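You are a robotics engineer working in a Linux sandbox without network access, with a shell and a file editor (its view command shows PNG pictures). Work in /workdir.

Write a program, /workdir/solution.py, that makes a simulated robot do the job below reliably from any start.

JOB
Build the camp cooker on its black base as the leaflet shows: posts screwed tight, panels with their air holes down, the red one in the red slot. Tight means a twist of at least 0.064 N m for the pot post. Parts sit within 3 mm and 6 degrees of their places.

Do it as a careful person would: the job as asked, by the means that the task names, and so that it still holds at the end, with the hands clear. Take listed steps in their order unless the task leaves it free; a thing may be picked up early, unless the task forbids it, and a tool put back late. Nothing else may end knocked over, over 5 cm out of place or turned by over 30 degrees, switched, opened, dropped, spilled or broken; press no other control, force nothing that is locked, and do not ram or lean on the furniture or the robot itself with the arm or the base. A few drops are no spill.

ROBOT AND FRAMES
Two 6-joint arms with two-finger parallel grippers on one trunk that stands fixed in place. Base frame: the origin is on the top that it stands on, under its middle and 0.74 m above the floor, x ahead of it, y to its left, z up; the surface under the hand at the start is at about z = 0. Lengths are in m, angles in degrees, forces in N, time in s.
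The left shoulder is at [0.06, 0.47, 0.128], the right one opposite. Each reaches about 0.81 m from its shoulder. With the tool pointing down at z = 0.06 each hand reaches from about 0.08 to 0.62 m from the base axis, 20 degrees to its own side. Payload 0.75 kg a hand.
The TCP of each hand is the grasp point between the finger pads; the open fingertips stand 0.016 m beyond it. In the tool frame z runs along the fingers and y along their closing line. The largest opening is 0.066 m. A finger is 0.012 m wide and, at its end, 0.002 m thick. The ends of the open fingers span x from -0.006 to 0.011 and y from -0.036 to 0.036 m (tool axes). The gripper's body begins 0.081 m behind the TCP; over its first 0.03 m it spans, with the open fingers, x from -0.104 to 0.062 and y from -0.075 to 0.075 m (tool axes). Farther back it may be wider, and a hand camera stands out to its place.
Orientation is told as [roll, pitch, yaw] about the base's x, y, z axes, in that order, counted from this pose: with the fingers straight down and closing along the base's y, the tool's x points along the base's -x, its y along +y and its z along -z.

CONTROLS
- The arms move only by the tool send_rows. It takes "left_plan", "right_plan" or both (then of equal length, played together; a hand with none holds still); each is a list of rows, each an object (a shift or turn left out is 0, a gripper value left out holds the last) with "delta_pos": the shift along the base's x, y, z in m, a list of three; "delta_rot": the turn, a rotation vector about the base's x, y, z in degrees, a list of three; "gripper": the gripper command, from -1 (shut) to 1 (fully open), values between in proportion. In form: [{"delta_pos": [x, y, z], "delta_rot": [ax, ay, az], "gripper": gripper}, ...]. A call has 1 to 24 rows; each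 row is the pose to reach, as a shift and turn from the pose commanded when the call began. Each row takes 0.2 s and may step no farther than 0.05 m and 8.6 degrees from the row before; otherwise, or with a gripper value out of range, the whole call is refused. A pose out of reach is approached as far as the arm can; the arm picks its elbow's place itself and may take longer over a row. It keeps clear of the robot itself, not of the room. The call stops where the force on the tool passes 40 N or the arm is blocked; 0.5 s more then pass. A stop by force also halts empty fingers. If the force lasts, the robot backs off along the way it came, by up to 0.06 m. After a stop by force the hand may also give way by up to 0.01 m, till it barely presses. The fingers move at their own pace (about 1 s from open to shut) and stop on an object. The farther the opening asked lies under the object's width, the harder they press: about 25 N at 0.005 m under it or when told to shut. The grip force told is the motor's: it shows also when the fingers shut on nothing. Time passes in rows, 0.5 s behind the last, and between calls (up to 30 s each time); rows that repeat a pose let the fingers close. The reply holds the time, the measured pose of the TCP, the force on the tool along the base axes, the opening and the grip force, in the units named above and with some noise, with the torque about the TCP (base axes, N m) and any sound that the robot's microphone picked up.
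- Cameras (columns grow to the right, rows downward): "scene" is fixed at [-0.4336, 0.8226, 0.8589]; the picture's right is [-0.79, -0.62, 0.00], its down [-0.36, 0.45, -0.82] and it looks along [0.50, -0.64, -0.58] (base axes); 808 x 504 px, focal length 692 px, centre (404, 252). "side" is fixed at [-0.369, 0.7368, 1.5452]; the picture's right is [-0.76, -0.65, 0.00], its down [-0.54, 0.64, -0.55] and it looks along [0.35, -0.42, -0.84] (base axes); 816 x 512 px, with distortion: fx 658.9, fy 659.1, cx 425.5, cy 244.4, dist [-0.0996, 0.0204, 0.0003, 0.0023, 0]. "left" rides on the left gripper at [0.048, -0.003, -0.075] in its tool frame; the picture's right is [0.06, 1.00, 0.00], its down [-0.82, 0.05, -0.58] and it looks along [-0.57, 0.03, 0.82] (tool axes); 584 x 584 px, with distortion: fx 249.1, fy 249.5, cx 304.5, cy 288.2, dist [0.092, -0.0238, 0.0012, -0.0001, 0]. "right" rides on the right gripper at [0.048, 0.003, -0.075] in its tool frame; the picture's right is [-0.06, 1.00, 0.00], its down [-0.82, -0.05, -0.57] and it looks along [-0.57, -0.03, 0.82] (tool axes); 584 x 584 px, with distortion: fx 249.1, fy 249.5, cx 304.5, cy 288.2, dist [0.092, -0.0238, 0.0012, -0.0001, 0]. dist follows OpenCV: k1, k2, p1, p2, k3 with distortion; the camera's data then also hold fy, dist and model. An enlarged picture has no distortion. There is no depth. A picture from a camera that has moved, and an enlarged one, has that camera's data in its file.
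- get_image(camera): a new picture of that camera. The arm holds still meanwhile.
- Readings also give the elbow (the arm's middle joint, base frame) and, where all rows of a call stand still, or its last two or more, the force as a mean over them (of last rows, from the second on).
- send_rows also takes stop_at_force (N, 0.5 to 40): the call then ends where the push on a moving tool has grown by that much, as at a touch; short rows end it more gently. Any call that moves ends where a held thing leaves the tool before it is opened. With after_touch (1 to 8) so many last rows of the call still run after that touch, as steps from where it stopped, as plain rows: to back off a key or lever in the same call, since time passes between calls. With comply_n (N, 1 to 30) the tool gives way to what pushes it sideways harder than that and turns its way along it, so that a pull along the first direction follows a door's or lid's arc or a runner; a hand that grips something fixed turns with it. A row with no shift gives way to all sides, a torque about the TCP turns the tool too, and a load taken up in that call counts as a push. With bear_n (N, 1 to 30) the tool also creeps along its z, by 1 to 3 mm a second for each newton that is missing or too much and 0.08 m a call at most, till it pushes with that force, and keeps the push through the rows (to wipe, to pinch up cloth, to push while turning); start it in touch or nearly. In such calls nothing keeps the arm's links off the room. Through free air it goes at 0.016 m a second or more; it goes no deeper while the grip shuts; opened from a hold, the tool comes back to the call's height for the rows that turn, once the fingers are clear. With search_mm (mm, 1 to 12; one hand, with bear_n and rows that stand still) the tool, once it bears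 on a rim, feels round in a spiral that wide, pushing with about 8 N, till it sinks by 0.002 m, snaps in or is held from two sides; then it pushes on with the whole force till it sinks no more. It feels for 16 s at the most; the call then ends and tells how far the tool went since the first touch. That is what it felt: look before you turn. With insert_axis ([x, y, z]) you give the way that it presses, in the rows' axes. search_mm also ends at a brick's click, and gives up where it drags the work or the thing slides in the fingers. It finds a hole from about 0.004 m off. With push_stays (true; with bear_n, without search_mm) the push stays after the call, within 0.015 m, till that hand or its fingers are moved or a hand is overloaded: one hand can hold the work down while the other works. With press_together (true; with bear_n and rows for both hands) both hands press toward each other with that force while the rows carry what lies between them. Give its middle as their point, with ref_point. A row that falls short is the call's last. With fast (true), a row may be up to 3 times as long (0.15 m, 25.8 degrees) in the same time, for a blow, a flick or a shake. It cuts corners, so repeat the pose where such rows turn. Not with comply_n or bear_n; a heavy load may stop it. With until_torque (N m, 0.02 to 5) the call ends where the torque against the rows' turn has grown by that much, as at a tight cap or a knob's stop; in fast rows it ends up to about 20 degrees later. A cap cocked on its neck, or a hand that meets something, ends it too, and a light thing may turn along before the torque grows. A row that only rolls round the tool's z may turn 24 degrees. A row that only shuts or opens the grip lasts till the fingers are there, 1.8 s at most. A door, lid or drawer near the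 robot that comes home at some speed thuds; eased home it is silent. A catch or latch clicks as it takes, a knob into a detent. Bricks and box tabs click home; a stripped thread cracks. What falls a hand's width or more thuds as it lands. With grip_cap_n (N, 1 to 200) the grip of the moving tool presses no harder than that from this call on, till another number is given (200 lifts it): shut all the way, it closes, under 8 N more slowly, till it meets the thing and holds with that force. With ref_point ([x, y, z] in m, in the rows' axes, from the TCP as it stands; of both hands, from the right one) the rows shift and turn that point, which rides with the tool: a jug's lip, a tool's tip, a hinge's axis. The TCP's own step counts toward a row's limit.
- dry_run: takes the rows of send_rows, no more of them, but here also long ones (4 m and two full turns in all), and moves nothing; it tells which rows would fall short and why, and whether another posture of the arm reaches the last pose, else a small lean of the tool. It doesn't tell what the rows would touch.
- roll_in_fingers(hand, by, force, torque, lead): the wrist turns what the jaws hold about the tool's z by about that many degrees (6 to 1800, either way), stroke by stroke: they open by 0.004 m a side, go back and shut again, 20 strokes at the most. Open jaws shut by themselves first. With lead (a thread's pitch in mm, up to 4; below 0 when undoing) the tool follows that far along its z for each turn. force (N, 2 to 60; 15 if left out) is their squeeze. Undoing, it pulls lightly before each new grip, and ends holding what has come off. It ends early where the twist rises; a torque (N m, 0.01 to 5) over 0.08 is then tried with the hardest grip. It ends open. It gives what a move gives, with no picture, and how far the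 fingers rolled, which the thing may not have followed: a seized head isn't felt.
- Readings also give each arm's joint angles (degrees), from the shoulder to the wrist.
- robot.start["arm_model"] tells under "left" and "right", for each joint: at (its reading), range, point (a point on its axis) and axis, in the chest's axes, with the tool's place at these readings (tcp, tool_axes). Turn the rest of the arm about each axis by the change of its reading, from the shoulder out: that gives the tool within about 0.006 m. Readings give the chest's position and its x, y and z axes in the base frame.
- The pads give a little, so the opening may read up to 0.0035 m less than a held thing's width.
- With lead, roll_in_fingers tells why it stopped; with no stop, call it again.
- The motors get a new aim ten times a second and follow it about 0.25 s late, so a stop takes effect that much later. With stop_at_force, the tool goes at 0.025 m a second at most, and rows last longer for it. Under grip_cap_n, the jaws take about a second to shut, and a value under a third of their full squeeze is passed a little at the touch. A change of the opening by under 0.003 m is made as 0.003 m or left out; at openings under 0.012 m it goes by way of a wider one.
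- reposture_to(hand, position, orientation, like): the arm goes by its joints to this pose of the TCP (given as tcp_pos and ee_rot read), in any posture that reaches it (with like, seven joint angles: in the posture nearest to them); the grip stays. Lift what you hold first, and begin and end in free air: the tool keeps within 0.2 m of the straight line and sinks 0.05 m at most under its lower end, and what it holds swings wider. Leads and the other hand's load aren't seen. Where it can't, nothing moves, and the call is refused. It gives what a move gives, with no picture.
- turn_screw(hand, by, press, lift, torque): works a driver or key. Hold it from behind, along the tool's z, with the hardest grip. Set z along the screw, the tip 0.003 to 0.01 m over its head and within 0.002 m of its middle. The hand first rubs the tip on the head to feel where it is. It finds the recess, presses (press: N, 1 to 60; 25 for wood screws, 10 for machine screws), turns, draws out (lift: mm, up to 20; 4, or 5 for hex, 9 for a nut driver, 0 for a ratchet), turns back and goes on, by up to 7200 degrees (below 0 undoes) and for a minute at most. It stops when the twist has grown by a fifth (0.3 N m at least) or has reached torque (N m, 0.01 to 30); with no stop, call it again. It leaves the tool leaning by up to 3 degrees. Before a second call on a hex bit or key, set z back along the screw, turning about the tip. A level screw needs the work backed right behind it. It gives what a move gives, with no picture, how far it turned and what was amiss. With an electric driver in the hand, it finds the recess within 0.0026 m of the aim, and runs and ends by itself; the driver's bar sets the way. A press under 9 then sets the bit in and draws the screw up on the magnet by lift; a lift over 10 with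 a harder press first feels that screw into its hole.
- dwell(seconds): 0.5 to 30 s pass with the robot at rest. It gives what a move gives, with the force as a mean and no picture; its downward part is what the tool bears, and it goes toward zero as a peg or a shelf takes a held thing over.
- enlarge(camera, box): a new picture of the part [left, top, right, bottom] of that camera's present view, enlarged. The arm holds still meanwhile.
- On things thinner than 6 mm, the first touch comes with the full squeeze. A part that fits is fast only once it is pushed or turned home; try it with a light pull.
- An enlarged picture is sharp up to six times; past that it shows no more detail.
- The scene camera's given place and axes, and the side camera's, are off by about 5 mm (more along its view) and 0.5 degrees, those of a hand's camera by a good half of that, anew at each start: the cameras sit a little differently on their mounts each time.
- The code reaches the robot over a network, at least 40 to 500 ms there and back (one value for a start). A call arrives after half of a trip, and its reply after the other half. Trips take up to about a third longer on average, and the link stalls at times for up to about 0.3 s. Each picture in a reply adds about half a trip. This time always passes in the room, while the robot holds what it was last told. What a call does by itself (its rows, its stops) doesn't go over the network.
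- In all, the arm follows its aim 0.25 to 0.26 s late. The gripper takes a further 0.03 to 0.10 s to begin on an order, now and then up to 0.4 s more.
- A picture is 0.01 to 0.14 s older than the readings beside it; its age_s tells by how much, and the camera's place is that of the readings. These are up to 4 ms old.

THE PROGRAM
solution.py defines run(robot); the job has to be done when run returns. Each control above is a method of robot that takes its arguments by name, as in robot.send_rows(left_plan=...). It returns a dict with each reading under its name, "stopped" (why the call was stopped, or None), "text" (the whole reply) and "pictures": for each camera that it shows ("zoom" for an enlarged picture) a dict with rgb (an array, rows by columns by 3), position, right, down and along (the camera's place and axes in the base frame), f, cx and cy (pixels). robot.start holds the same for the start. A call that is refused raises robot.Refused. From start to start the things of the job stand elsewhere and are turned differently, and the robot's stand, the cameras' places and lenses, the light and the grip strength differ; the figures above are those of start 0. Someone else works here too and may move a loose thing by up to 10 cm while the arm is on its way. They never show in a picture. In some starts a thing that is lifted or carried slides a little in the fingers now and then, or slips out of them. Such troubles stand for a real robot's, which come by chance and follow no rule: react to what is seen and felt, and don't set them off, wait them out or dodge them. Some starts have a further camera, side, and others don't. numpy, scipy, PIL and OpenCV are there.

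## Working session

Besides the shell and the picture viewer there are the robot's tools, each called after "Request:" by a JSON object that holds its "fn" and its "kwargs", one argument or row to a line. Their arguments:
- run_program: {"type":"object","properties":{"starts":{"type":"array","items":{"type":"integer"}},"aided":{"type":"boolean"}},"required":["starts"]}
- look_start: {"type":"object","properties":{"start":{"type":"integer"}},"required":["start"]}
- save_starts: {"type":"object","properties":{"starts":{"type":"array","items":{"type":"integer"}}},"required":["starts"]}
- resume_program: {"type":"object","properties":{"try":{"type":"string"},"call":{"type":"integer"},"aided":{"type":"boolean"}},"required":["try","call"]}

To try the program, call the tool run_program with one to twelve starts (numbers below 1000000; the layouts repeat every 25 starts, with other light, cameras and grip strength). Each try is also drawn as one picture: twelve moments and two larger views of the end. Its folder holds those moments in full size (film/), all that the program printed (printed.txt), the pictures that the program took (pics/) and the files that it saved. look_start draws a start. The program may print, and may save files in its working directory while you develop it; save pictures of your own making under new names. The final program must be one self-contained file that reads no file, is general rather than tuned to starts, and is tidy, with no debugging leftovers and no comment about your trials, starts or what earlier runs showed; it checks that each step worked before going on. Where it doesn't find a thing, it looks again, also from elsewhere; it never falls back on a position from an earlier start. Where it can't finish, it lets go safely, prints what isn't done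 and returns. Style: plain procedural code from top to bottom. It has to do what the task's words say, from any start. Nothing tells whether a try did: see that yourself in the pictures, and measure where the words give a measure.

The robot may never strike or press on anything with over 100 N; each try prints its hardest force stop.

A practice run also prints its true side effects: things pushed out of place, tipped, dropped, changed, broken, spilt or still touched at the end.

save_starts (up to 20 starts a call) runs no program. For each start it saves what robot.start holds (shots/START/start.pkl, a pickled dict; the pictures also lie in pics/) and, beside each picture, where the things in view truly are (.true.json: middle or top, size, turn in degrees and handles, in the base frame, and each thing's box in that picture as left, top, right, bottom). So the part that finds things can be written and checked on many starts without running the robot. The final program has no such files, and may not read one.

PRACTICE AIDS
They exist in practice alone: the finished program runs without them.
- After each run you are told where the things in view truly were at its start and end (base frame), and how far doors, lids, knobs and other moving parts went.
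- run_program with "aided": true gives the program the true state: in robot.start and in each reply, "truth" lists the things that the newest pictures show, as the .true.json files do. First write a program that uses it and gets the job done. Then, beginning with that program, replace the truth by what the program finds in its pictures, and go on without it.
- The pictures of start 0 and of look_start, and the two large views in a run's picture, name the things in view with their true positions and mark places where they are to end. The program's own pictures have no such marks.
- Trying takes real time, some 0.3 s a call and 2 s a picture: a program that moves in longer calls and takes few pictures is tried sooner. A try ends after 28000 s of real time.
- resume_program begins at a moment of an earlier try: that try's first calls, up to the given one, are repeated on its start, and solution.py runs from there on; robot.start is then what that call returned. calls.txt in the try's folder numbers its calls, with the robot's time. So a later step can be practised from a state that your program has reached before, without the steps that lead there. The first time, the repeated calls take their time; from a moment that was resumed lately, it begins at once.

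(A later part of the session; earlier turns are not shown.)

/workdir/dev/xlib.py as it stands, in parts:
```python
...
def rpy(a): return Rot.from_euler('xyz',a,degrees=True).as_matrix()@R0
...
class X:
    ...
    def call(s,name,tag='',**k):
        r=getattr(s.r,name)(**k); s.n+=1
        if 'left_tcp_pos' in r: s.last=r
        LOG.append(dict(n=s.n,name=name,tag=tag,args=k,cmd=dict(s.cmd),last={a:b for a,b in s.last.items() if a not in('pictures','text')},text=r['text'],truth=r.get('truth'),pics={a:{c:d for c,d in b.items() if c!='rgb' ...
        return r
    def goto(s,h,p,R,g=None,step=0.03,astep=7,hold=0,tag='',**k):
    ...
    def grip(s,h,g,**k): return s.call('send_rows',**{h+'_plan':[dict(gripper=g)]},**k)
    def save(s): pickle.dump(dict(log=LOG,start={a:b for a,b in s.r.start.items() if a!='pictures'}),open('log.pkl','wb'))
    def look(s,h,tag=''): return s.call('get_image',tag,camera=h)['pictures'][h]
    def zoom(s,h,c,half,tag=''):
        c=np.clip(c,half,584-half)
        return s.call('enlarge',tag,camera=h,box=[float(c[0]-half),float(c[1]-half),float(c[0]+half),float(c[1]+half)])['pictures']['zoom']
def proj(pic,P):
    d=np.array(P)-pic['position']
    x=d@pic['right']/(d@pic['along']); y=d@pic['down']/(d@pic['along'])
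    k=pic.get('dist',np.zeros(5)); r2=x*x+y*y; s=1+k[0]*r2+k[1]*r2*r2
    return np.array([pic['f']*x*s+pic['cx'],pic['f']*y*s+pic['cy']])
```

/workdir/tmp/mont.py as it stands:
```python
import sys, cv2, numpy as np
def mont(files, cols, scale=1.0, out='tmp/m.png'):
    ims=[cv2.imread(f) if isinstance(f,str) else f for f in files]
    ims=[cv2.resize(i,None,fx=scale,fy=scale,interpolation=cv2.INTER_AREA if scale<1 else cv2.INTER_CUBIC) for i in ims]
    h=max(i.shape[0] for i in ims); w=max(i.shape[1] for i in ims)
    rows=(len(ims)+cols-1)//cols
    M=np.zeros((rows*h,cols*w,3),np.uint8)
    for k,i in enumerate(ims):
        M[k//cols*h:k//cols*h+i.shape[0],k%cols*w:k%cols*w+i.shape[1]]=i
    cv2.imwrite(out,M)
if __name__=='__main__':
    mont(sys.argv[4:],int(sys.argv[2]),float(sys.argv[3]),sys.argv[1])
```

View /workdir/tmp/m.png

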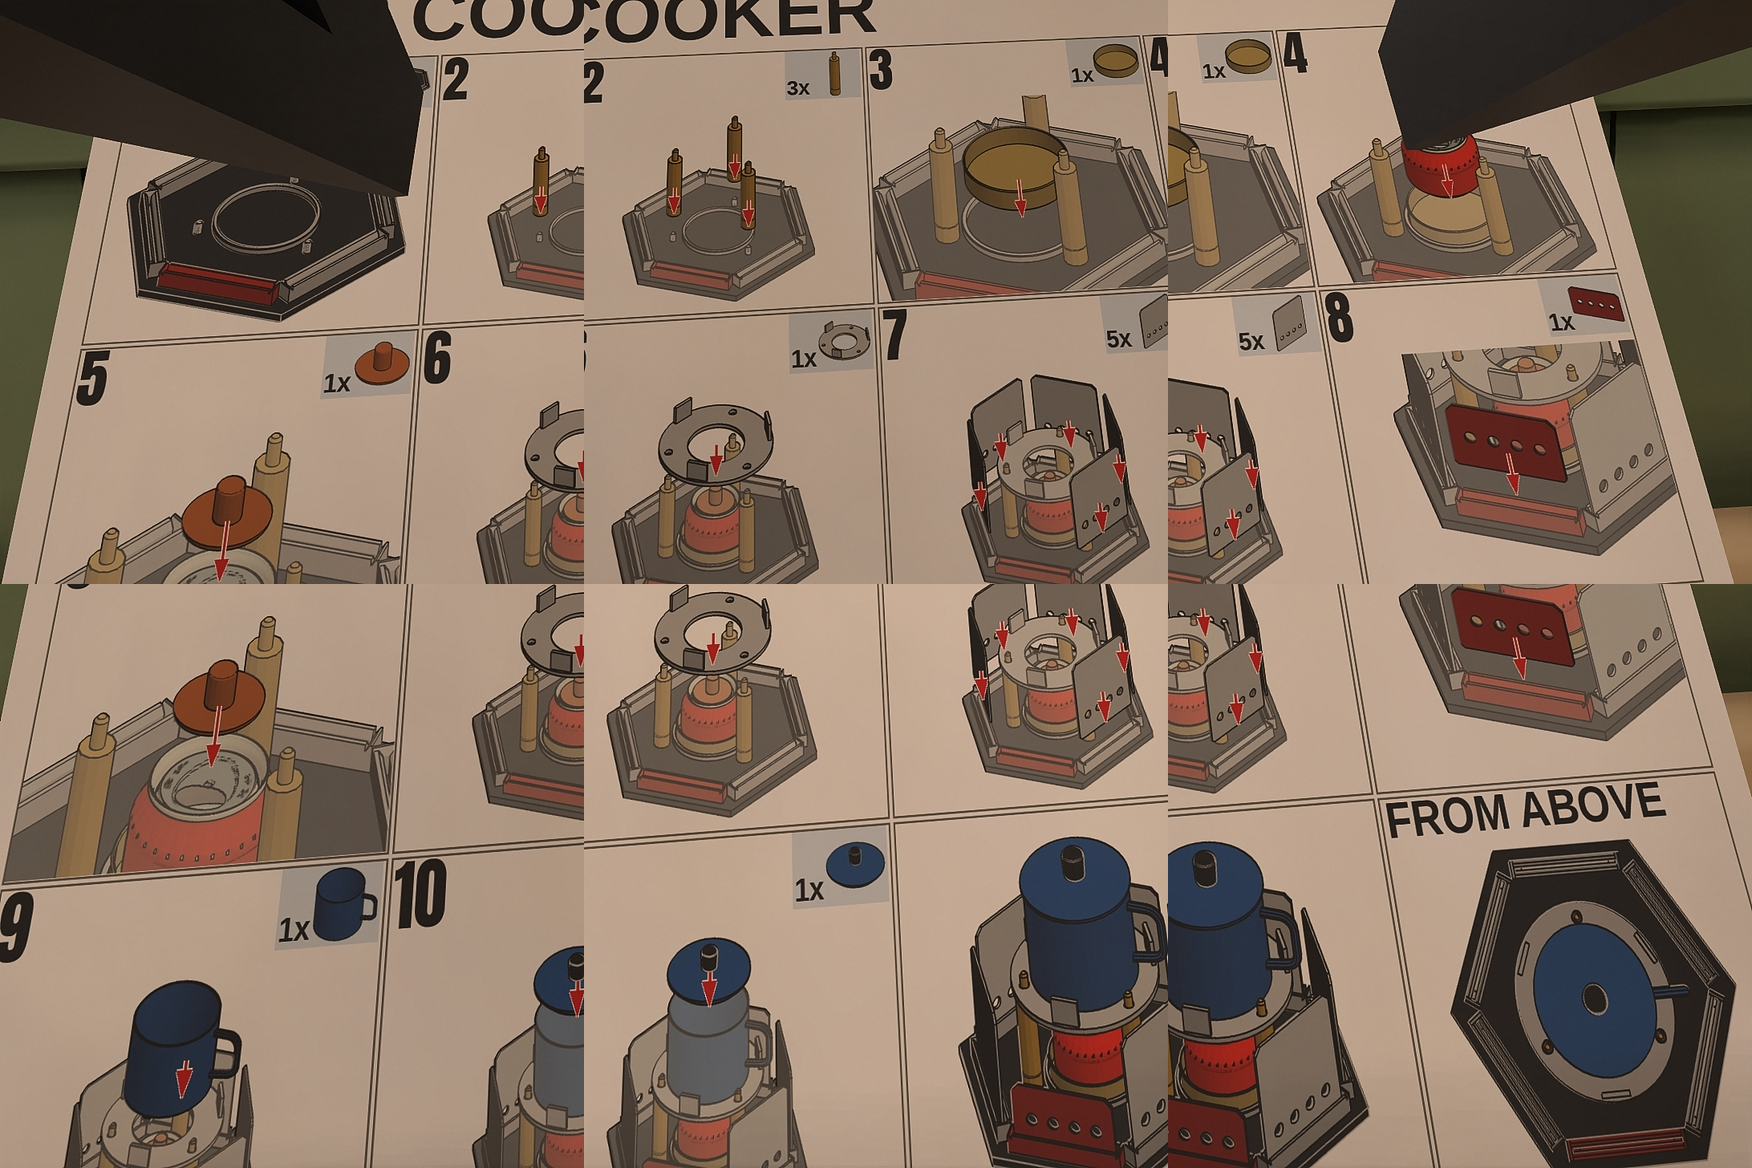

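```bash
cd /workdir; P=runs/005_start0/pics; python3 tmp/mont.py tmp/m.png 3 1 $P/004_zoom.png $P/011_zoom.png $P/012_zoom.png $P/013_zoom.png $P/014_zoom.png $P/017_zoom.png;  python3 tmp/mont.py tmp/m2.png 3 0.85 $P/0{31,37,43,49,55,62,67,73,79}_zoom.png
```

```text
(no output)
```

View /workdir/tmp/m.png

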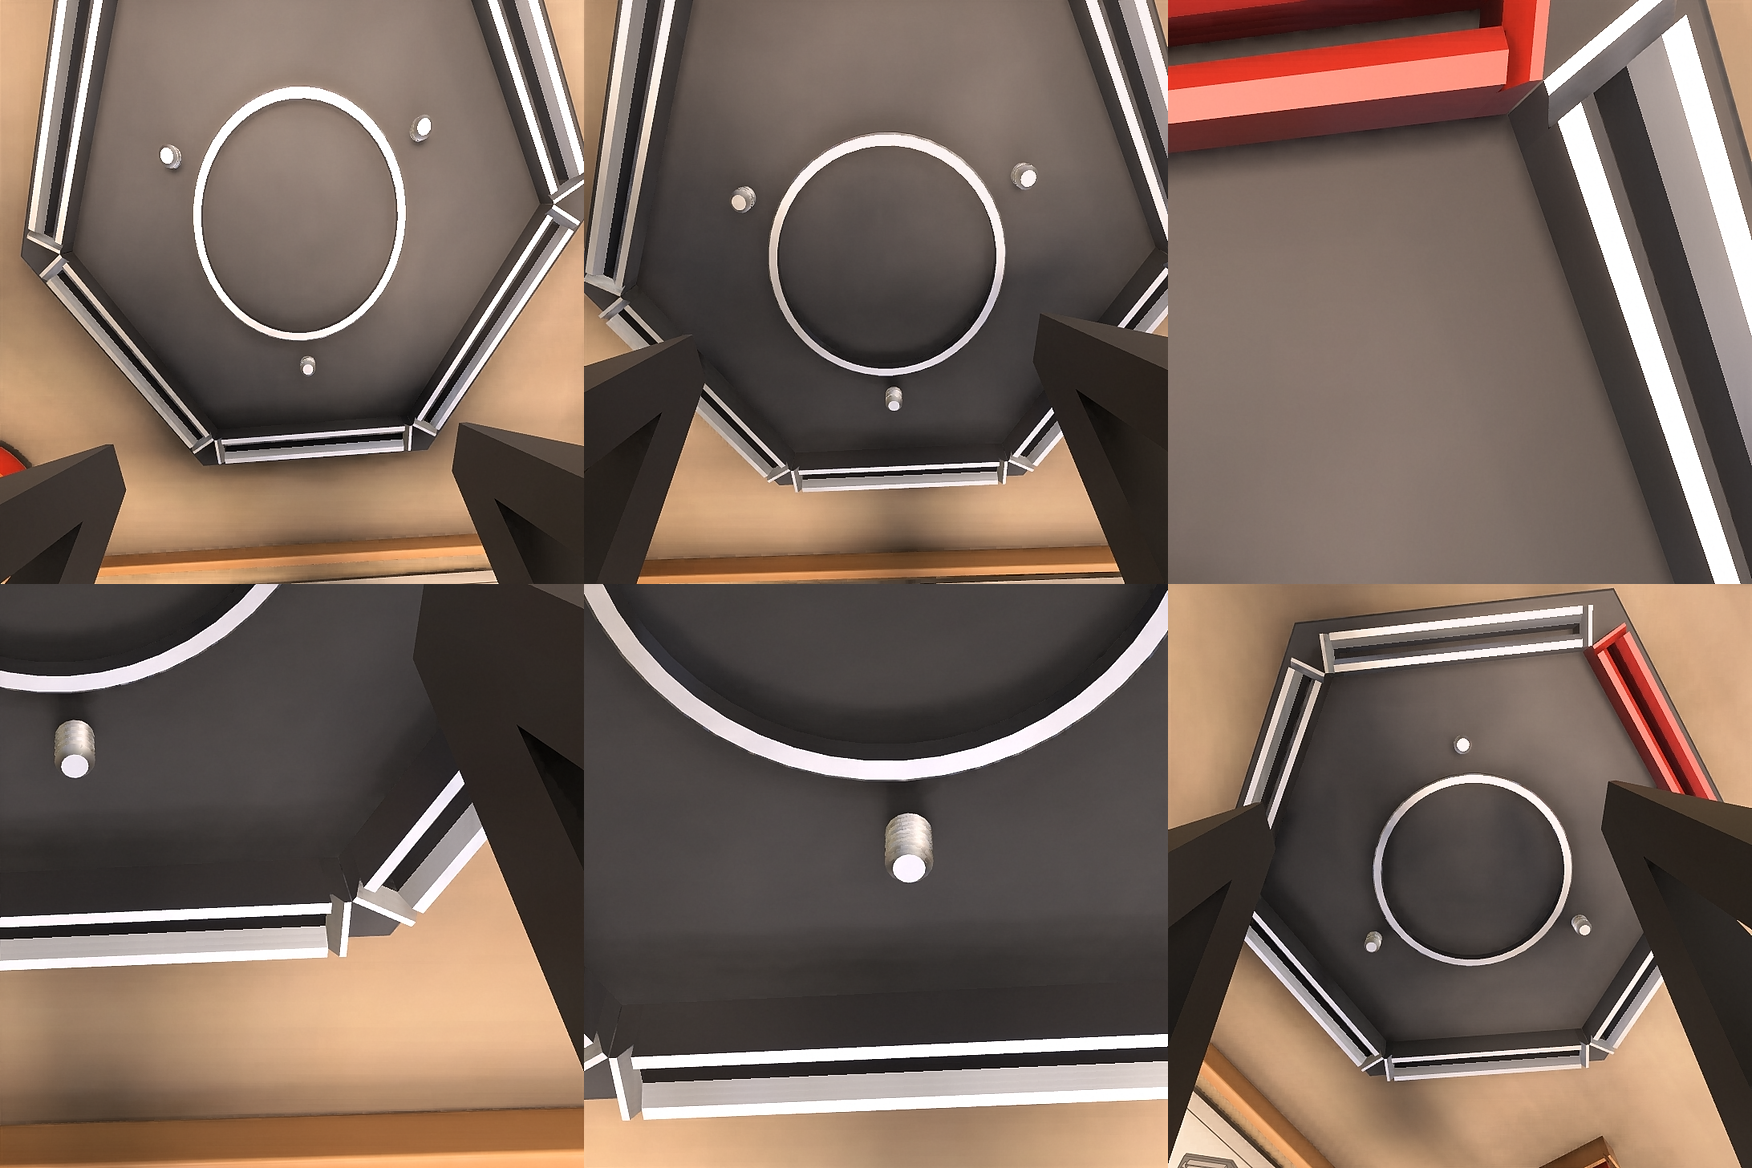

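View /workdir/tmp/m2.png

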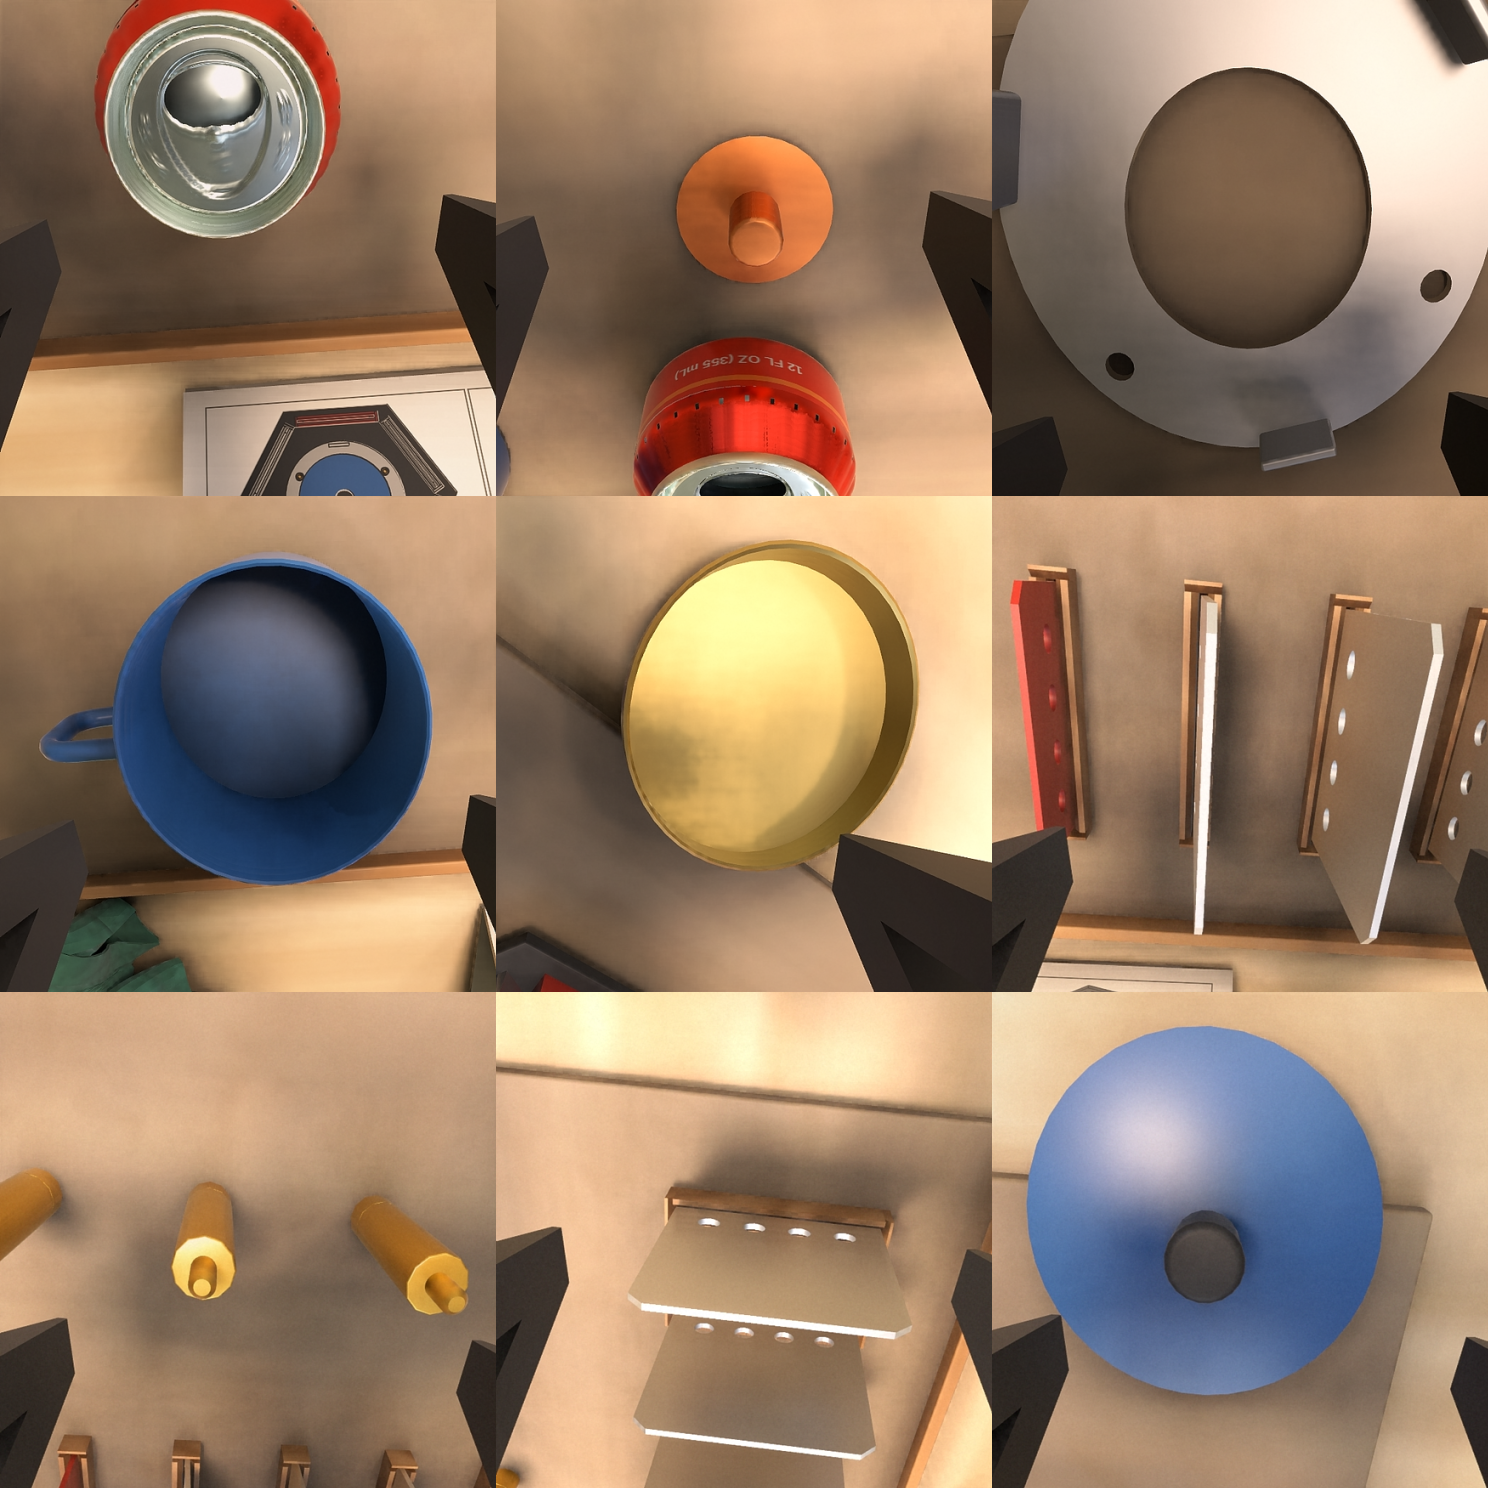

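```bash
cd /workdir; cat > dev/vis0.py <<'E'
import numpy as np, cv2, json, glob, pickle, sys
from scipy.spatial.transform import Rotation as Rot
from scipy.optimize import least_squares
sys.path.insert(0,'/workdir/tmp')
from mont import mont
def load(f):
    p=json.load(open(f[:-4]+'.json')); p={k:(np.array(v) if isinstance(v,list) else v) for k,v in p.items()}
    p['rgb']=cv2.imread(f)[:,:,::-1].copy(); p['file']=f
    return p
def frame(R=None,p=(0,0,0)):
    T=np.eye(4); T[:3,3]=p
    if R is not None: T[:3,:3]=R
    return T
def twist(x): return frame(Rot.from_rotvec(x[3:6]).as_matrix(),x[:3])
def untwist(T): return np.r_[T[:3,3],Rot.from_matrix(T[:3,:3]).as_rotvec()]
def apply(T,P): return np.asarray(P)@T[:3,:3].T+T[:3,3]
inv=np.linalg.inv
def camT(p):
    u,_,v=np.linalg.svd(np.c_[p['right'],p['down'],p['along']])
    return frame(u@v,p['position'])
def pix(p,Pc):
    x=Pc[...,0]/Pc[...,2]; y=Pc[...,1]/Pc[...,2]
    if p.get('dist') is not None:
        k1,k2,p1,p2,k3=p['dist']; r=x*x+y*y; s=1+k1*r+k2*r*r+k3*r**3
        x,y=x*s+2*p1*x*y+p2*(r+2*x*x),y*s+p1*(r+2*y*y)+2*p2*x*y
    return np.stack([p['f']*x+p['cx']-.5,p.get('fy',p['f'])*y+p['cy']-.5],-1)
def ray(p,uv):
    K=np.array([[p['f'],0,p['cx']-.5],[0,p.get('fy',p['f']),p['cy']-.5],[0,0,1]])
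    n=cv2.undistortPoints(np.array(uv,float).reshape(-1,1,2),K,p.get('dist')).reshape(-1,2)
    return np.c_[n,np.ones(len(n))]
def onplane(p,uv,z,T=None):
    T=camT(p) if T is None else T
    d=ray(p,uv)@T[:3,:3].T
    return T[:3,3]+d*((z-T[2,3])/d[:,2])[:,None]
def ortho(p,c,z,half,res,T=None):
    T=camT(p) if T is None else T
    g=np.arange(-half,half,res); X,Y=np.meshgrid(g,g,indexing='ij')
    P=np.stack([c[0]-X,c[1]-Y,np.full_like(X,z)],-1)
    uv=pix(p,apply(inv(T),P)).astype(np.float32)
    return cv2.remap(p['rgb'],uv[...,0],uv[...,1],cv2.INTER_LINEAR)
def edges_at(p,uv,n,reach,sign=None,floor=3.):
    if 'f32' not in p: p['f32']=cv2.GaussianBlur(p['rgb'].astype(np.float32),(0,0),0.7)
    s=np.arange(-reach-1,reach+1.01,.5); t=np.c_[-n[:,1],n[:,0]]
    prof=0
    for o in(-1.5,0,1.5):
        g=(uv[:,None]+s[None,:,None]*n[:,None]+o*t[:,None]).astype(np.float32)
        prof=prof+cv2.remap(p['f32'],g[...,0],g[...,1],cv2.INTER_LINEAR,borderMode=cv2.BORDER_REPLICATE)/3
    g=prof[:,2:]-prof[:,:-2]; s=s[1:-1]
    m=np.sqrt((g*g).mean(2))
    if sign is not None: m=np.where((sign[:,None]*g.mean(2)>=0),m,0)
    pk=(m[:,1:-1]>=m[:,2:])&(m[:,1:-1]>m[:,:-2])&(m[:,1:-1]>floor)
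    sc=pk*np.sqrt(m[:,1:-1])*np.exp(-.5*(s[1:-1]/(.6*reach))**2)
    k=sc.argmax(1)+1; i=np.arange(len(k))
    a,b,c=m[i,k-1],m[i,k],m[i,k+1]
    off=s[k]+.25*(a-c)/np.minimum(a-2*b+c,-1e-6)
    H,W=p['rgb'].shape[:2]
    ok=(sc.max(1)>0)&(uv[:,0]>3)&(uv[:,1]>3)&(uv[:,0]<W-4)&(uv[:,1]<H-4)
    return np.where(ok,off,0),ok,b
def line(a,b,n,sign=0):
    a=np.array(a,float);b=np.array(b,float); t=((np.arange(n)+.5)/n)[:,None]
    return np.c_[a+(b-a)*t,np.tile((b-a)/np.linalg.norm(b-a),(n,1)),np.full(n,sign)]
def circle(r,z,n,c=(0,0),sign=0,a0=0,a1=360):
    a=np.radians(a0+(a1-a0)*(np.arange(n)+.5)/n)
    return np.c_[c[0]+r*np.cos(a),c[1]+r*np.sin(a),np.full(n,z),-np.sin(a),np.cos(a),0*a,np.full(n,sign)]
def Rz(a): return Rot.from_euler('z',a,degrees=True).as_matrix()
def moved(T,E): return np.c_[apply(T,E[:,:3]),E[:,3:6]@T[:3,:3].T,E[:,6:]]
def project_edges(p,T,E):
    Pc=apply(T,E[:,:3]); uv=pix(p,Pc); t=pix(p,Pc+1e-4*E[:,3:6]@T[:3,:3].T)-uv
    t/=np.linalg.norm(t,axis=1,keepdims=True)+1e-12
    return uv,np.c_[t[:,1],-t[:,0]]
def draw(p,uv,col=(0,255,0),img=None,k=1):
    if img is None: img=cv2.resize(p['rgb'][:,:,::-1],None,fx=k,fy=k,interpolation=cv2.INTER_CUBIC)
    for u in uv:
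        if np.all(np.abs(u)<3000): cv2.circle(img,(int(((u[0]+.5)*k-.5)*16),int(((u[1]+.5)*k-.5)*16)),14,col,-1,cv2.LINE_AA,4)
    return img
def bundle(groups,shape,names,x0,Ts,reaches=(8,5,3,2),prior=None,verbose=True):
    """groups: lists of pictures from one place; Ts: object->camera; shape(dict,eye)->edges"""
    x0=dict(x0); Ts=list(Ts)
    for reach in reaches:
        obs=[]
        for gi,(G,T) in enumerate(zip(groups,Ts)):
            eye=inv(T)[:3,3]; E=shape(x0,eye)
            for p in G:
                uv,n=project_edges(p,T,E)
                off,ok,_=edges_at(p,uv,n,max(2,int(round(reach*p['f']/500))),E[:,6])
                if E.shape[1]>7: ok&=E[:,7]>0
                if 'mask' in p:
                    u=np.clip(uv.round().astype(int),0,583); ok&=~p['mask'][u[:,1],u[:,0]]
                obs.append((gi,p,ok,(uv+off[:,None]*n)[ok],n[ok],eye))
        def res(v):
            d=dict(x0); d.update({k:x0[k]+v[i]*1e-3 for i,k in enumerate(names)}); out=[]; c={}
            for gi,p,ok,q,n,eye in obs:
                if gi not in c: c[gi]=apply(Ts[gi]@twist(v[len(names)+6*gi:][:6]*[1e-3,1e-3,1e-3,1e-2,1e-2,1e-2]),shape(d,eye)[:,:3])
                out.append(((pix(p,c[gi][ok])-q)*n).sum(1))
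            return np.concatenate(out+[v[:len(names)]*.2,v[len(names):]*(.05 if prior is None else np.tile(prior,len(Ts)))])
        r=least_squares(res,np.zeros(len(names)+6*len(Ts)),loss='cauchy',f_scale=max(.4,reach/5),max_nfev=15)
        v=r.x
        for i,k in enumerate(names): x0[k]+=v[i]*1e-3
        Ts=[T@twist(v[len(names)+6*g:][:6]*[1e-3,1e-3,1e-3,1e-2,1e-2,1e-2]) for g,T in enumerate(Ts)]
        if verbose: print(reach,len(r.fun),'mad',np.median(abs(r.fun)).round(3),'inl',(abs(r.fun)<1).mean().round(2))
    return x0,Ts
E
cat > tmp/a.py <<'E'
import sys; sys.path.insert(0,'dev')
from vis0 import *
P='runs/005_start0/pics/'
ims=[]
for f,z in (('017_zoom',0.031),('010_right',0.031)):
    p=load(P+f+'.png'); o=ortho(p,(0.335,-0.055),z,0.12,0.0003)[:,:,::-1].copy()
    for k in range(0,801,100): cv2.line(o,(k,0),(k,800),(0,255,0),1); cv2.line(o,(0,k),(800,k),(0,255,0),1)
    ims.append(o)
mont(ims,2,1)
E
python3 tmp/a.py
```

```text
(no output)
```

View /workdir/tmp/m.png

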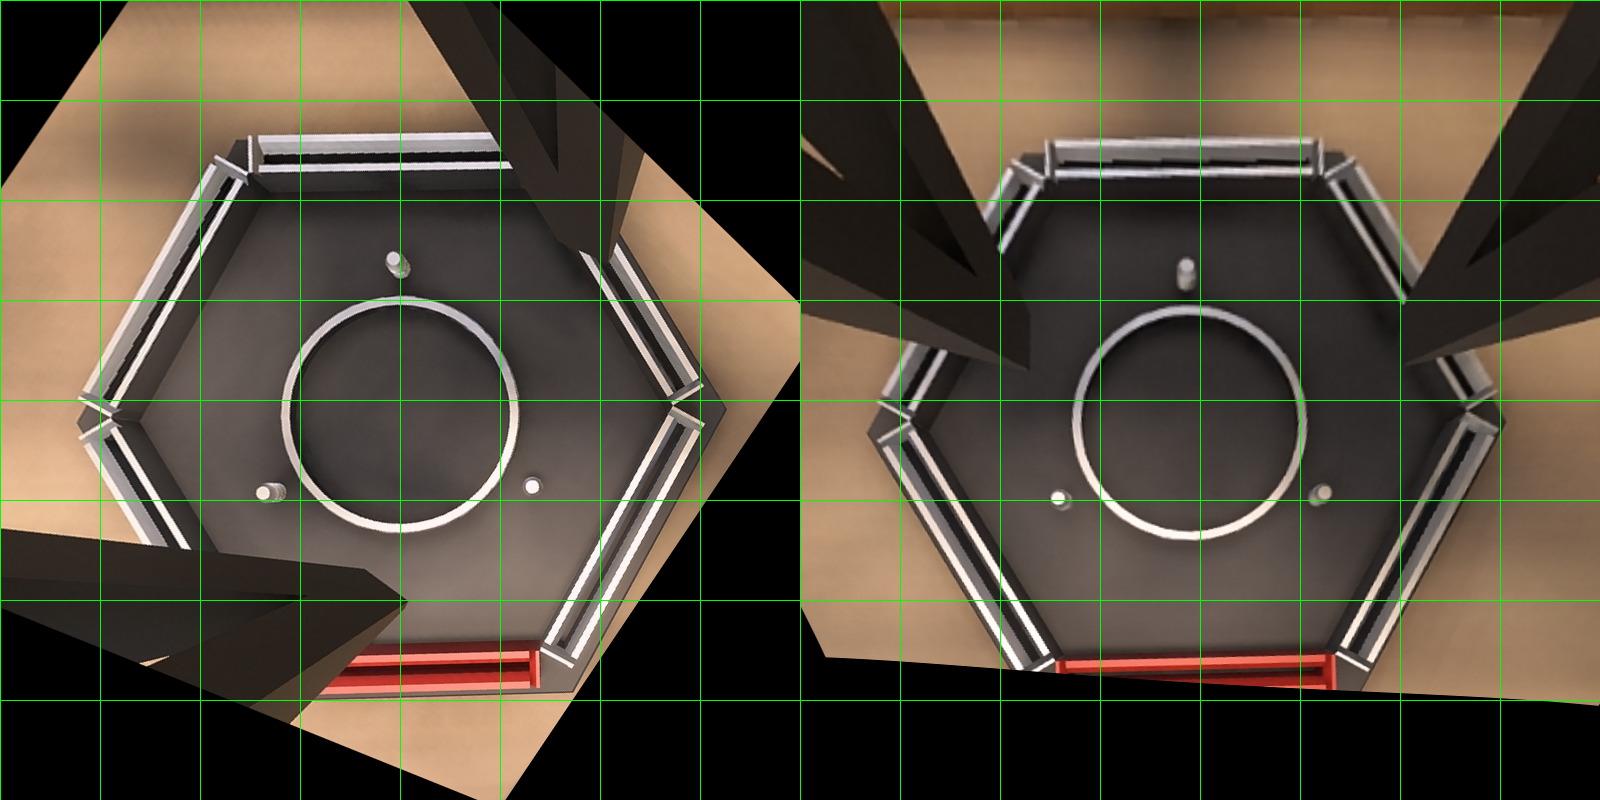

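```bash
cd /workdir; cat >> dev/vis0.py <<'E'
def grads(p,sig):
    key=('g',sig)
    if key not in p:
        im=cv2.GaussianBlur(p['rgb'].astype(np.float32).max(2),(0,0),sig)
        gx=cv2.Sobel(im,cv2.CV_32F,1,0)/8*sig; gy=cv2.Sobel(im,cv2.CV_32F,0,1)/8*sig
        m=np.hypot(gx,gy)+6
        p[key]=np.dstack([gx/m,gy/m])
    return p[key]
def score(p,Ts,E,sig):
    G=grads(p,sig); Ts=np.array(Ts)
    Pc=np.einsum('bij,nj->bni',Ts[:,:3,:3],E[:,:3])+Ts[:,None,:3,3]
    uv=pix(p,Pc); t=pix(p,Pc+1e-4*np.einsum('bij,nj->bni',Ts[:,:3,:3],E[:,3:6]))-uv
    t/=np.linalg.norm(t,axis=2,keepdims=True)+1e-12
    u=uv.astype(np.float32); g=cv2.remap(G,u[...,0],u[...,1],cv2.INTER_LINEAR)
    d=g[...,0]*t[...,1]-g[...,1]*t[...,0]
    return np.where(E[:,6]==0,abs(d),d*E[:,6]).mean(1)
def coarse(p,T,E,span,sig=1.5,n=3000,rounds=4,seed=0):
    rng=np.random.default_rng(seed); span=np.array(span,float); X=rng.uniform(-1,1,(n,6))*span
    for k in range(rounds):
        D=np.tile(np.eye(4),(len(X),1,1)); D[:,:3,:3]=Rot.from_rotvec(X[:,3:]).as_matrix(); D[:,:3,3]=X[:,:3]
        s=score(p,T@D,E,sig); o=np.argsort(-s)[:20]
        best=X[o]; X=np.r_[best,np.repeat(best,40,0)+rng.normal(size=(800,6))*span*.15*.6**k]
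    return T@twist(best[0]),s[o[0]]
E
cat > dev/fitbase.py <<'E'
import sys; sys.path.insert(0,'dev')
from vis0 import *
P='runs/005_start0/pics/'
groups=[[load(P+f'{i:03d}_right.png')]+[load(P+f'{i+k:03d}_zoom.png') for k in (1,2,3,4)] for i in (3,10,16,23)]
x0=dict(a1=.0762,a2=.0788,a3=.0855,a4=.088,e1=.0435,e2=.045,ze=.022,ri=.035,ro=.0378,zr=.011,rs=.049,zs=.017,rt=.002,zp=.008,ap=.09)
def shape(d,eye):
    E=[]
    for k in range(6):
        T=frame(Rz(60*k))
        S=[line([d[a],-.036,.022],[d[a],.036,.022],14,s) for a,s in(('a1',1),('a2',-1),('a3',1),('a4',-1))]
        if k!=3:
          for sg in(1,-1):
            S+=[line([.078,sg*d[a],d['ze']],[.087,sg*d[a],d['ze']],3,-s*sg) for a,s in(('e1',1),('e2',-1))]
        S=np.concatenate(S); S=np.c_[S,np.ones(len(S))]
        n=Rz(60*k)[:,0]
        e=line([d['ap'],-.045,d['zp']],[d['ap'],.045,d['zp']],10,1); e=np.c_[e,np.full(10,0.065<eye@n<0.09)]
        e2=line([d['ap'],-.045,0],[d['ap'],.045,0],10,1); e2=np.c_[e2,np.full(10,0.1<eye@n)]
        E.append(moved(T,np.r_[S,e,e2]))
    C=[circle(d['ri'],d['zr'],50,sign=1),circle(d['ro'],d['zr'],50,sign=-1)]
    for k in range(3): C.append(circle(d['rt'],d['zs'],10,Rz(120*k)[:2,0]*d['rs'],sign=-1))
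    C=np.concatenate(C)
    E=np.concatenate(E+[np.c_[C,np.ones(len(C))]]); E[:,6]*=-1
    return E
if __name__=='__main__':
    W=frame(p=(.335,-.055,.009)); Ts=[]
    for G in groups:
        T=inv(camT(G[0]))@W; E=shape(x0,inv(T)[:3,3]); E=E[E[:,7]>0][::2]
        best=None
        for sg in(1,-1):
            E2=E.copy();E2[:,6]*=sg
            T2,s=coarse(G[0],T,E2,[.012,.012,.015,.05,.05,.05],sig=1.2,n=8000,rounds=6); print(sg,s)
            if sg==1: best=T2
        Ts.append(best)
    x,Ts=bundle(groups,shape,[k for k in x0 if k!='ap'],x0,Ts,(5,4,3,2,2))
    print({k:round(v*1e3,2) for k,v in x.items()})
    for G,T in zip(groups,Ts):
        C=W@inv(T); B=camT(G[0]); print((C[:3,3]-B[:3,3]).round(4),Rot.from_matrix(C[:3,:3]@B[:3,:3].T).as_rotvec(degrees=True).round(2))
    ims=[]
    for g,k in((1,1),(1,2),(1,3),(2,1),(3,1),(3,3)):
        E=shape(x,inv(Ts[g])[:3,3]);E=E[E[:,7]>0]
        ims.append(draw(groups[g][k],project_edges(groups[g][k],Ts[g],E)[0]))
    mont(ims,3,1)
E
time python3 dev/fitbase.py
```

```text
1 0.499963018696951
-1 0.24182301346461382
1 0.4944508463761344
-1 0.23426067795783667
1 0.5395579216686139
-1 0.28838129937827833
1 0.5481228707046394
-1 0.3113905940956606
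5 3925 mad 0.146 inl 0.97
4 4248 mad 0.131 inl 1.0
3 4242 mad 0.126 inl 1.0
2 4242 mad 0.124 inl 1.0
2 4242 mad 0.124 inl 1.0
{'a1': np.float64(75.58), 'a2': np.float64(77.77), 'a3': np.float64(84.99), 'a4': np.float64(87.16), 'e1': np.float64(42.41), 'e2': np.float64(43.58), 'ze': np.float64(22.0), 'ri': np.float64(35.56), 'ro': np.float64(38.28), 'zr': np.float64(14.67), 'rs': np.float64(49.04), 'zs': np.float64(18.88), 'rt': np.float64(2.08), 'zp': np.float64(8.0), 'ap': 90.0}
[0.0026 0.0009 0.0081] [-0.92 -0.48 -1.42]
[0.0011 0.0003 0.0057] [-0.86 -0.55 -1.27]
[-0.0006 -0.0005  0.0074] [-0.94 -0.63 -1.31]
[ 0.0008 -0.0017  0.0052] [-1.31 -0.3  -1.14]
real	0m16.004s
user	0m17.553s
sys	0m1.146s
```

View /workdir/tmp/m.png

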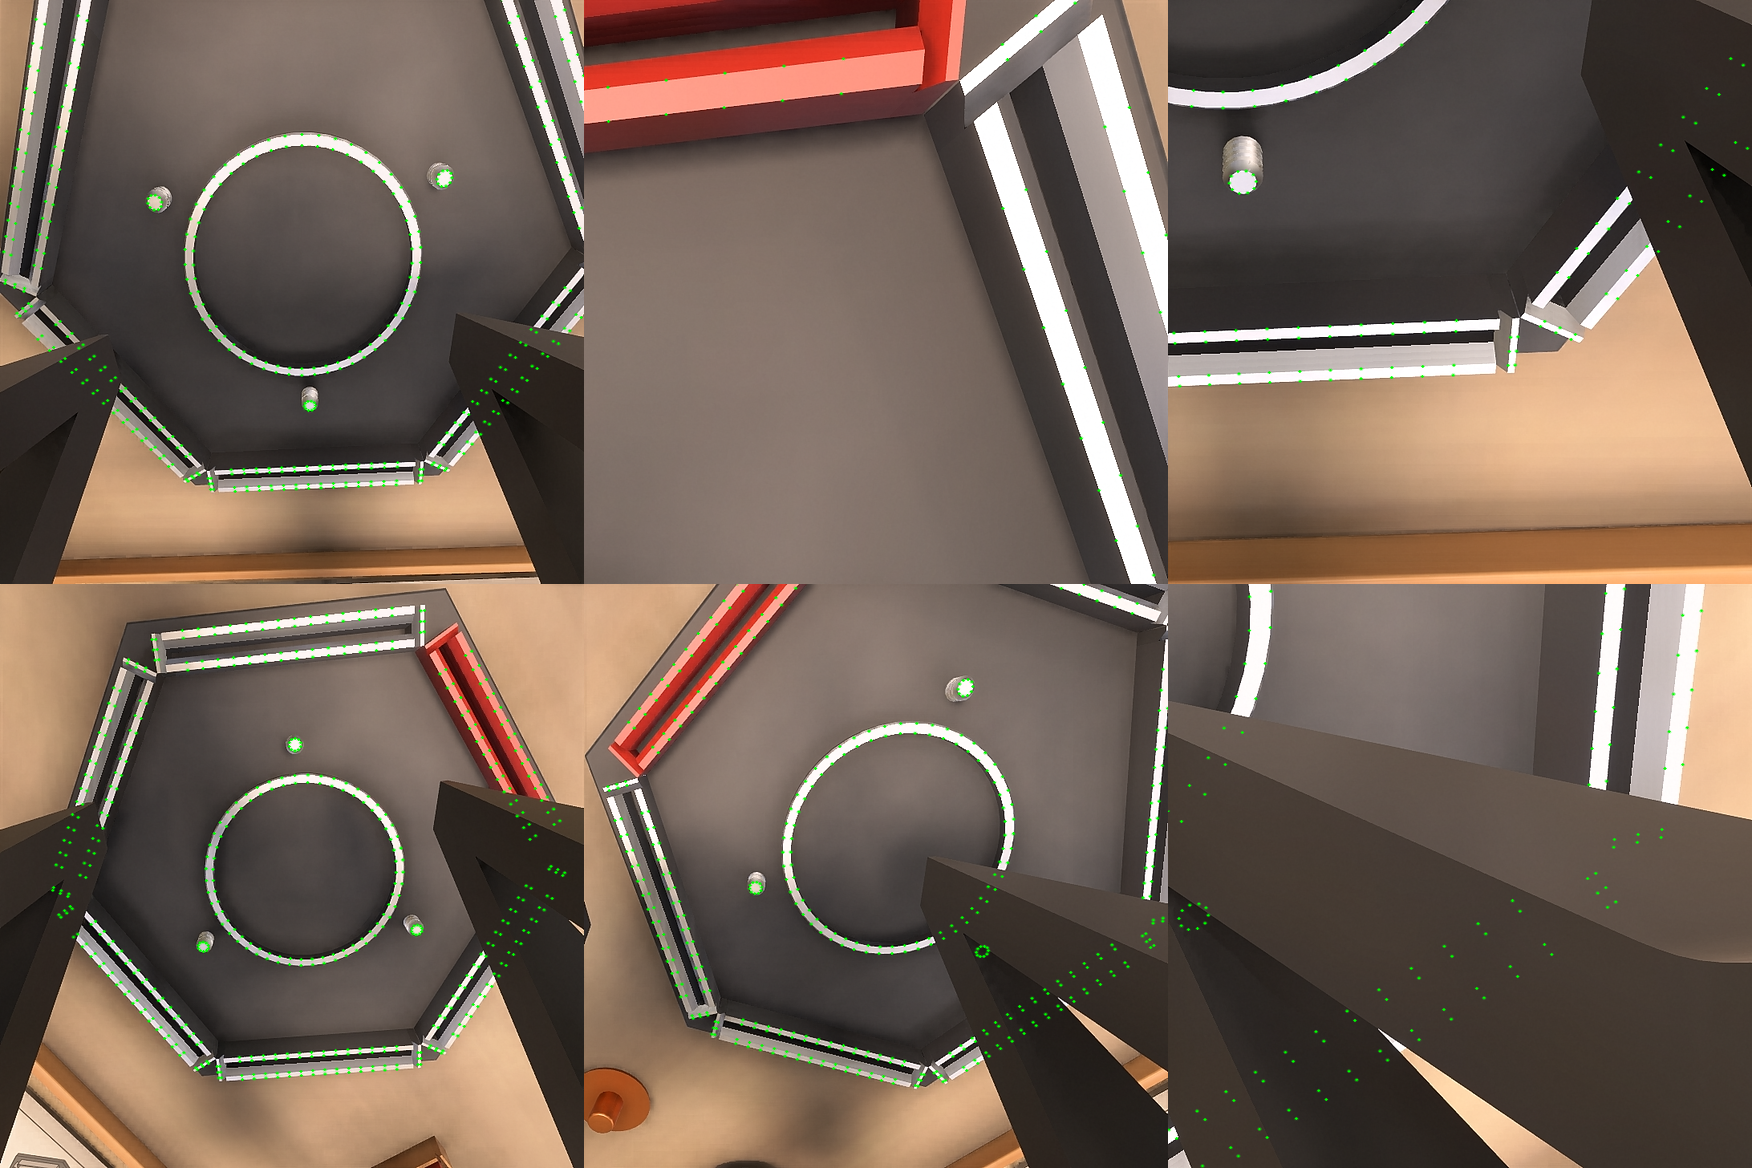

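```bash
cd /workdir; cat > dev/e2.py <<'E'
def run(robot):
    x=X(robot); rng=np.random.default_rng(5)
    B=np.array([0.335,-0.055,0.025])
    x.goto('left',[0.3,0.27,0.22],rpy([0,0,0]))
    x.goto('right',[0.3,-0.27,0.22],rpy([0,0,0]))
    for h,sg in (('right',-1),('left',1)):
        for g in (1,0,-0.5,-1):
            x.grip(h,g); x.call('dwell',seconds=0.5); x.look(h,'fing'); x.zoom(h,(304,270),110,'fing')
        x.grip(h,1)
        sh=np.array([0.06,0.47*sg])
        n=0
        while n<28:
            p=np.array([rng.uniform(0.18,0.43),B[1]+sg*rng.uniform(-0.08,0.3),rng.uniform(0.14,0.24)])
            yaw=rng.uniform(-100,100)
            if h=='left': yaw-=30
            else: yaw+=30
            R=Rot.from_euler('xy',rng.uniform(-20,20,2),degrees=True).as_matrix()@rpy([0,0,yaw])
            w=p-R[:,2]*0.2
            if np.linalg.norm(w-[*sh,0.128])>0.585: continue
            c=p+R@[0.048,0,-0.075]; al=R@[-0.57,0,0.82]; dn=R@[-0.82,0,-0.57]; d=B-c
            if not(-0.8<d@dn/(d@al)<-0.1 and abs(d@R[:,1]/(d@al))<0.6 and d@al>0): continue
            x.goto(h,p,R,hold=1); pic=x.look(h,'cal'); n+=1
            x.zoom(h,proj(pic,B),min(250,250*0.13/(d@al)),'cal')
        p0=np.array([0.33,-0.055,0.14]) if h=='right' else np.array([0.33,0.03,0.14])
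        yaw=0 if h=='right' else -70
        x.goto(h,p0,rpy([0,0,yaw]))
        p=p0.copy(); a=np.zeros(3)
        for i in range(70):
            s=rng.choice([0.002,0.005,0.012])
            p=p0+np.clip(p-p0+rng.normal(size=3)*s,-0.025,0.025); a=np.clip(a+rng.normal(size=3)*s*150,-5,5)
            x.goto(h,p,rpy(a+[0,0,yaw]),tag='fr')
            if i%10==0: x.call('dwell','dw',seconds=1.0)
            if i%4==0:
                pic=x.look(h,'cal2')
        x.goto(h,[0.3,0.27*sg,0.22],rpy([0,0,0]))
    x.save()
E
cat dev/xlib.py dev/e2.py > solution.py
```

```text
(no output)
```

Request:
{"fn": "run_program", "kwargs": {
  "starts": [1,3]
}}

```text
start 1: the program ran to its end; ended at 445 s after 403 calls; force stops 0; side effects: none; picture: runs/006_start1/film.png
truly, at the start (base frame, m): priming pan middle [0.143, -0.043, 0.008], turned 12.0 degrees; red can stove middle [0.443, -0.225, 0.032], turned -54.0 degrees; copper filler cover middle [0.34, -0.22, 0.018], turned -90.0 degrees; pot ring middle [0.217, -0.352, 0.02], turned -160.0 degrees; blue brew pot middle [0.41, -0.36, 0.044], turned -90.0 degrees; blue brew lid middle [0.254, 0.338, 0.024], turned -74.0 degrees; low windscreen panel middle [0.4, 0.1, 0.032], turned 0.0 degrees; tall windscreen panel middle [0.4, 0.147, 0.052], turned 0.0 degrees; tall windscreen panel middle [0.4, 0.192, 0.052], turned 0.0 degrees; tall windscreen panel middle [0.4, 0.237, 0.052], turned 0.0 degrees; tall windscreen panel middle [0.4, 0.282, 0.052], turned 0.0 degrees; tall windscreen panel middle [0.4, 0.327, 0.052], turned 0.0 degrees; pot post middle [0.265, 0.095, 0.051], turned -90.0 degrees; pot post middle [0.265, 0.15, 0.051], turned -90.0 degrees; pot post middle [0.265, 0.205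, 0.051], turned -90.0 degrees; cooker base middle [0.335, -0.055, 0.02], turned -90.0 degrees
truly, at the end (base frame, m): priming pan middle [0.143, -0.043, 0.008], turned 12.0 degrees; red can stove middle [0.443, -0.225, 0.032], turned -54.0 degrees; copper filler cover middle [0.34, -0.22, 0.018], turned -90.0 degrees; pot ring middle [0.217, -0.352, 0.02], turned -160.0 degrees; blue brew pot middle [0.41, -0.36, 0.044], turned -90.0 degrees; blue brew lid middle [0.254, 0.338, 0.024], turned -74.0 degrees; low windscreen panel middle [0.4, 0.1, 0.032], turned 0.0 degrees; tall windscreen panel middle [0.4, 0.147, 0.052], turned 0.0 degrees; tall windscreen panel middle [0.4, 0.192, 0.052], turned 0.0 degrees; tall windscreen panel middle [0.4, 0.237, 0.052], turned 0.0 degrees; tall windscreen panel middle [0.4, 0.282, 0.052], turned 0.0 degrees; tall windscreen panel middle [0.4, 0.327, 0.052], turned 0.0 degrees; pot post middle [0.265, 0.095, 0.051], turned -90.0 degrees; pot post middle [0.265, 0.15, 0.051], turned -90.0 degrees; pot post middle [0.265, 0.205, 0.051], turned -90.0 degrees; green camp t-shirt middle [0.596, -0.485, 0.035], its own corners (two of the hem, then the upper outer ends) [[0.677, -0.49, 0.002], [0.601, -0.508, 0.001], [0.58, -0.386, 0.001], [0.657, -0.558, 0.003]], the middle of its top edge [0.504, -0.433, 0.002], 17% lying open

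start 3: the program ran to its end; ended at 357 s after 403 calls; force stops 0; side effects: none; picture: runs/006_start3/film.png
truly, at the start (base frame, m): priming pan middle [0.272, -0.223, 0.017], turned -90.0 degrees; red can stove middle [0.43, -0.22, 0.032], turned -90.0 degrees; copper filler cover middle [0.345, -0.244, 0.018], turned 39.0 degrees; pot ring middle [0.236, -0.33, 0.02], turned 2.0 degrees; blue brew pot middle [0.41, -0.359, 0.044], turned -90.0 degrees; blue brew lid middle [0.228, 0.334, 0.024], turned -90.0 degrees; low windscreen panel middle [0.4, 0.1, 0.032], turned 0.0 degrees; tall windscreen panel middle [0.4, 0.148, 0.052], turned 0.0 degrees; tall windscreen panel middle [0.4, 0.193, 0.052], turned 0.0 degrees; tall windscreen panel middle [0.4, 0.238, 0.052], turned 0.0 degrees; tall windscreen panel middle [0.4, 0.283, 0.052], turned 0.0 degrees; tall windscreen panel middle [0.4, 0.328, 0.052], turned 0.0 degrees; pot post middle [0.265, 0.095, 0.051], turned -90.0 degrees; pot post middle [0.265, 0.15, 0.051], turned -90.0 degrees; pot post middle [0.265, 0.205, 0.051], turned -90.0 degrees; cooker base middle [0.335, -0.055, 0.02], turned -90.0 degrees
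truly, at the end (base frame, m): priming pan middle [0.272, -0.223, 0.017], turned -90.0 degrees; red can stove middle [0.43, -0.22, 0.032], turned -90.0 degrees; copper filler cover middle [0.345, -0.244, 0.018], turned 39.0 degrees; pot ring middle [0.236, -0.33, 0.02], turned 2.0 degrees; blue brew pot middle [0.41, -0.359, 0.044], turned -90.0 degrees; blue brew lid middle [0.228, 0.334, 0.024], turned -90.0 degrees; low windscreen panel middle [0.4, 0.1, 0.032], turned 0.0 degrees; tall windscreen panel middle [0.4, 0.148, 0.052], turned 0.0 degrees; tall windscreen panel middle [0.4, 0.193, 0.052], turned 0.0 degrees; tall windscreen panel middle [0.4, 0.238, 0.052], turned 0.0 degrees; tall windscreen panel middle [0.4, 0.283, 0.052], turned 0.0 degrees; tall windscreen panel middle [0.4, 0.328, 0.052], turned 0.0 degrees; pot post middle [0.265, 0.095, 0.051], turned -90.0 degrees; pot post middle [0.265, 0.15, 0.051], turned -90.0 degrees; pot post middle [0.265, 0.205, 0.051], turned -90.0 degrees; green camp t-shirt middle [0.596, -0.485, 0.035], its own corners (two of the hem, then the upper outer ends) [[0.677, -0.489, 0.002], [0.601, -0.508, 0.001], [0.58, -0.386, 0.001], [0.657, -0.558, 0.003]], the middle of its top edge [0.504, -0.432, 0.002], 17% lying open
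```

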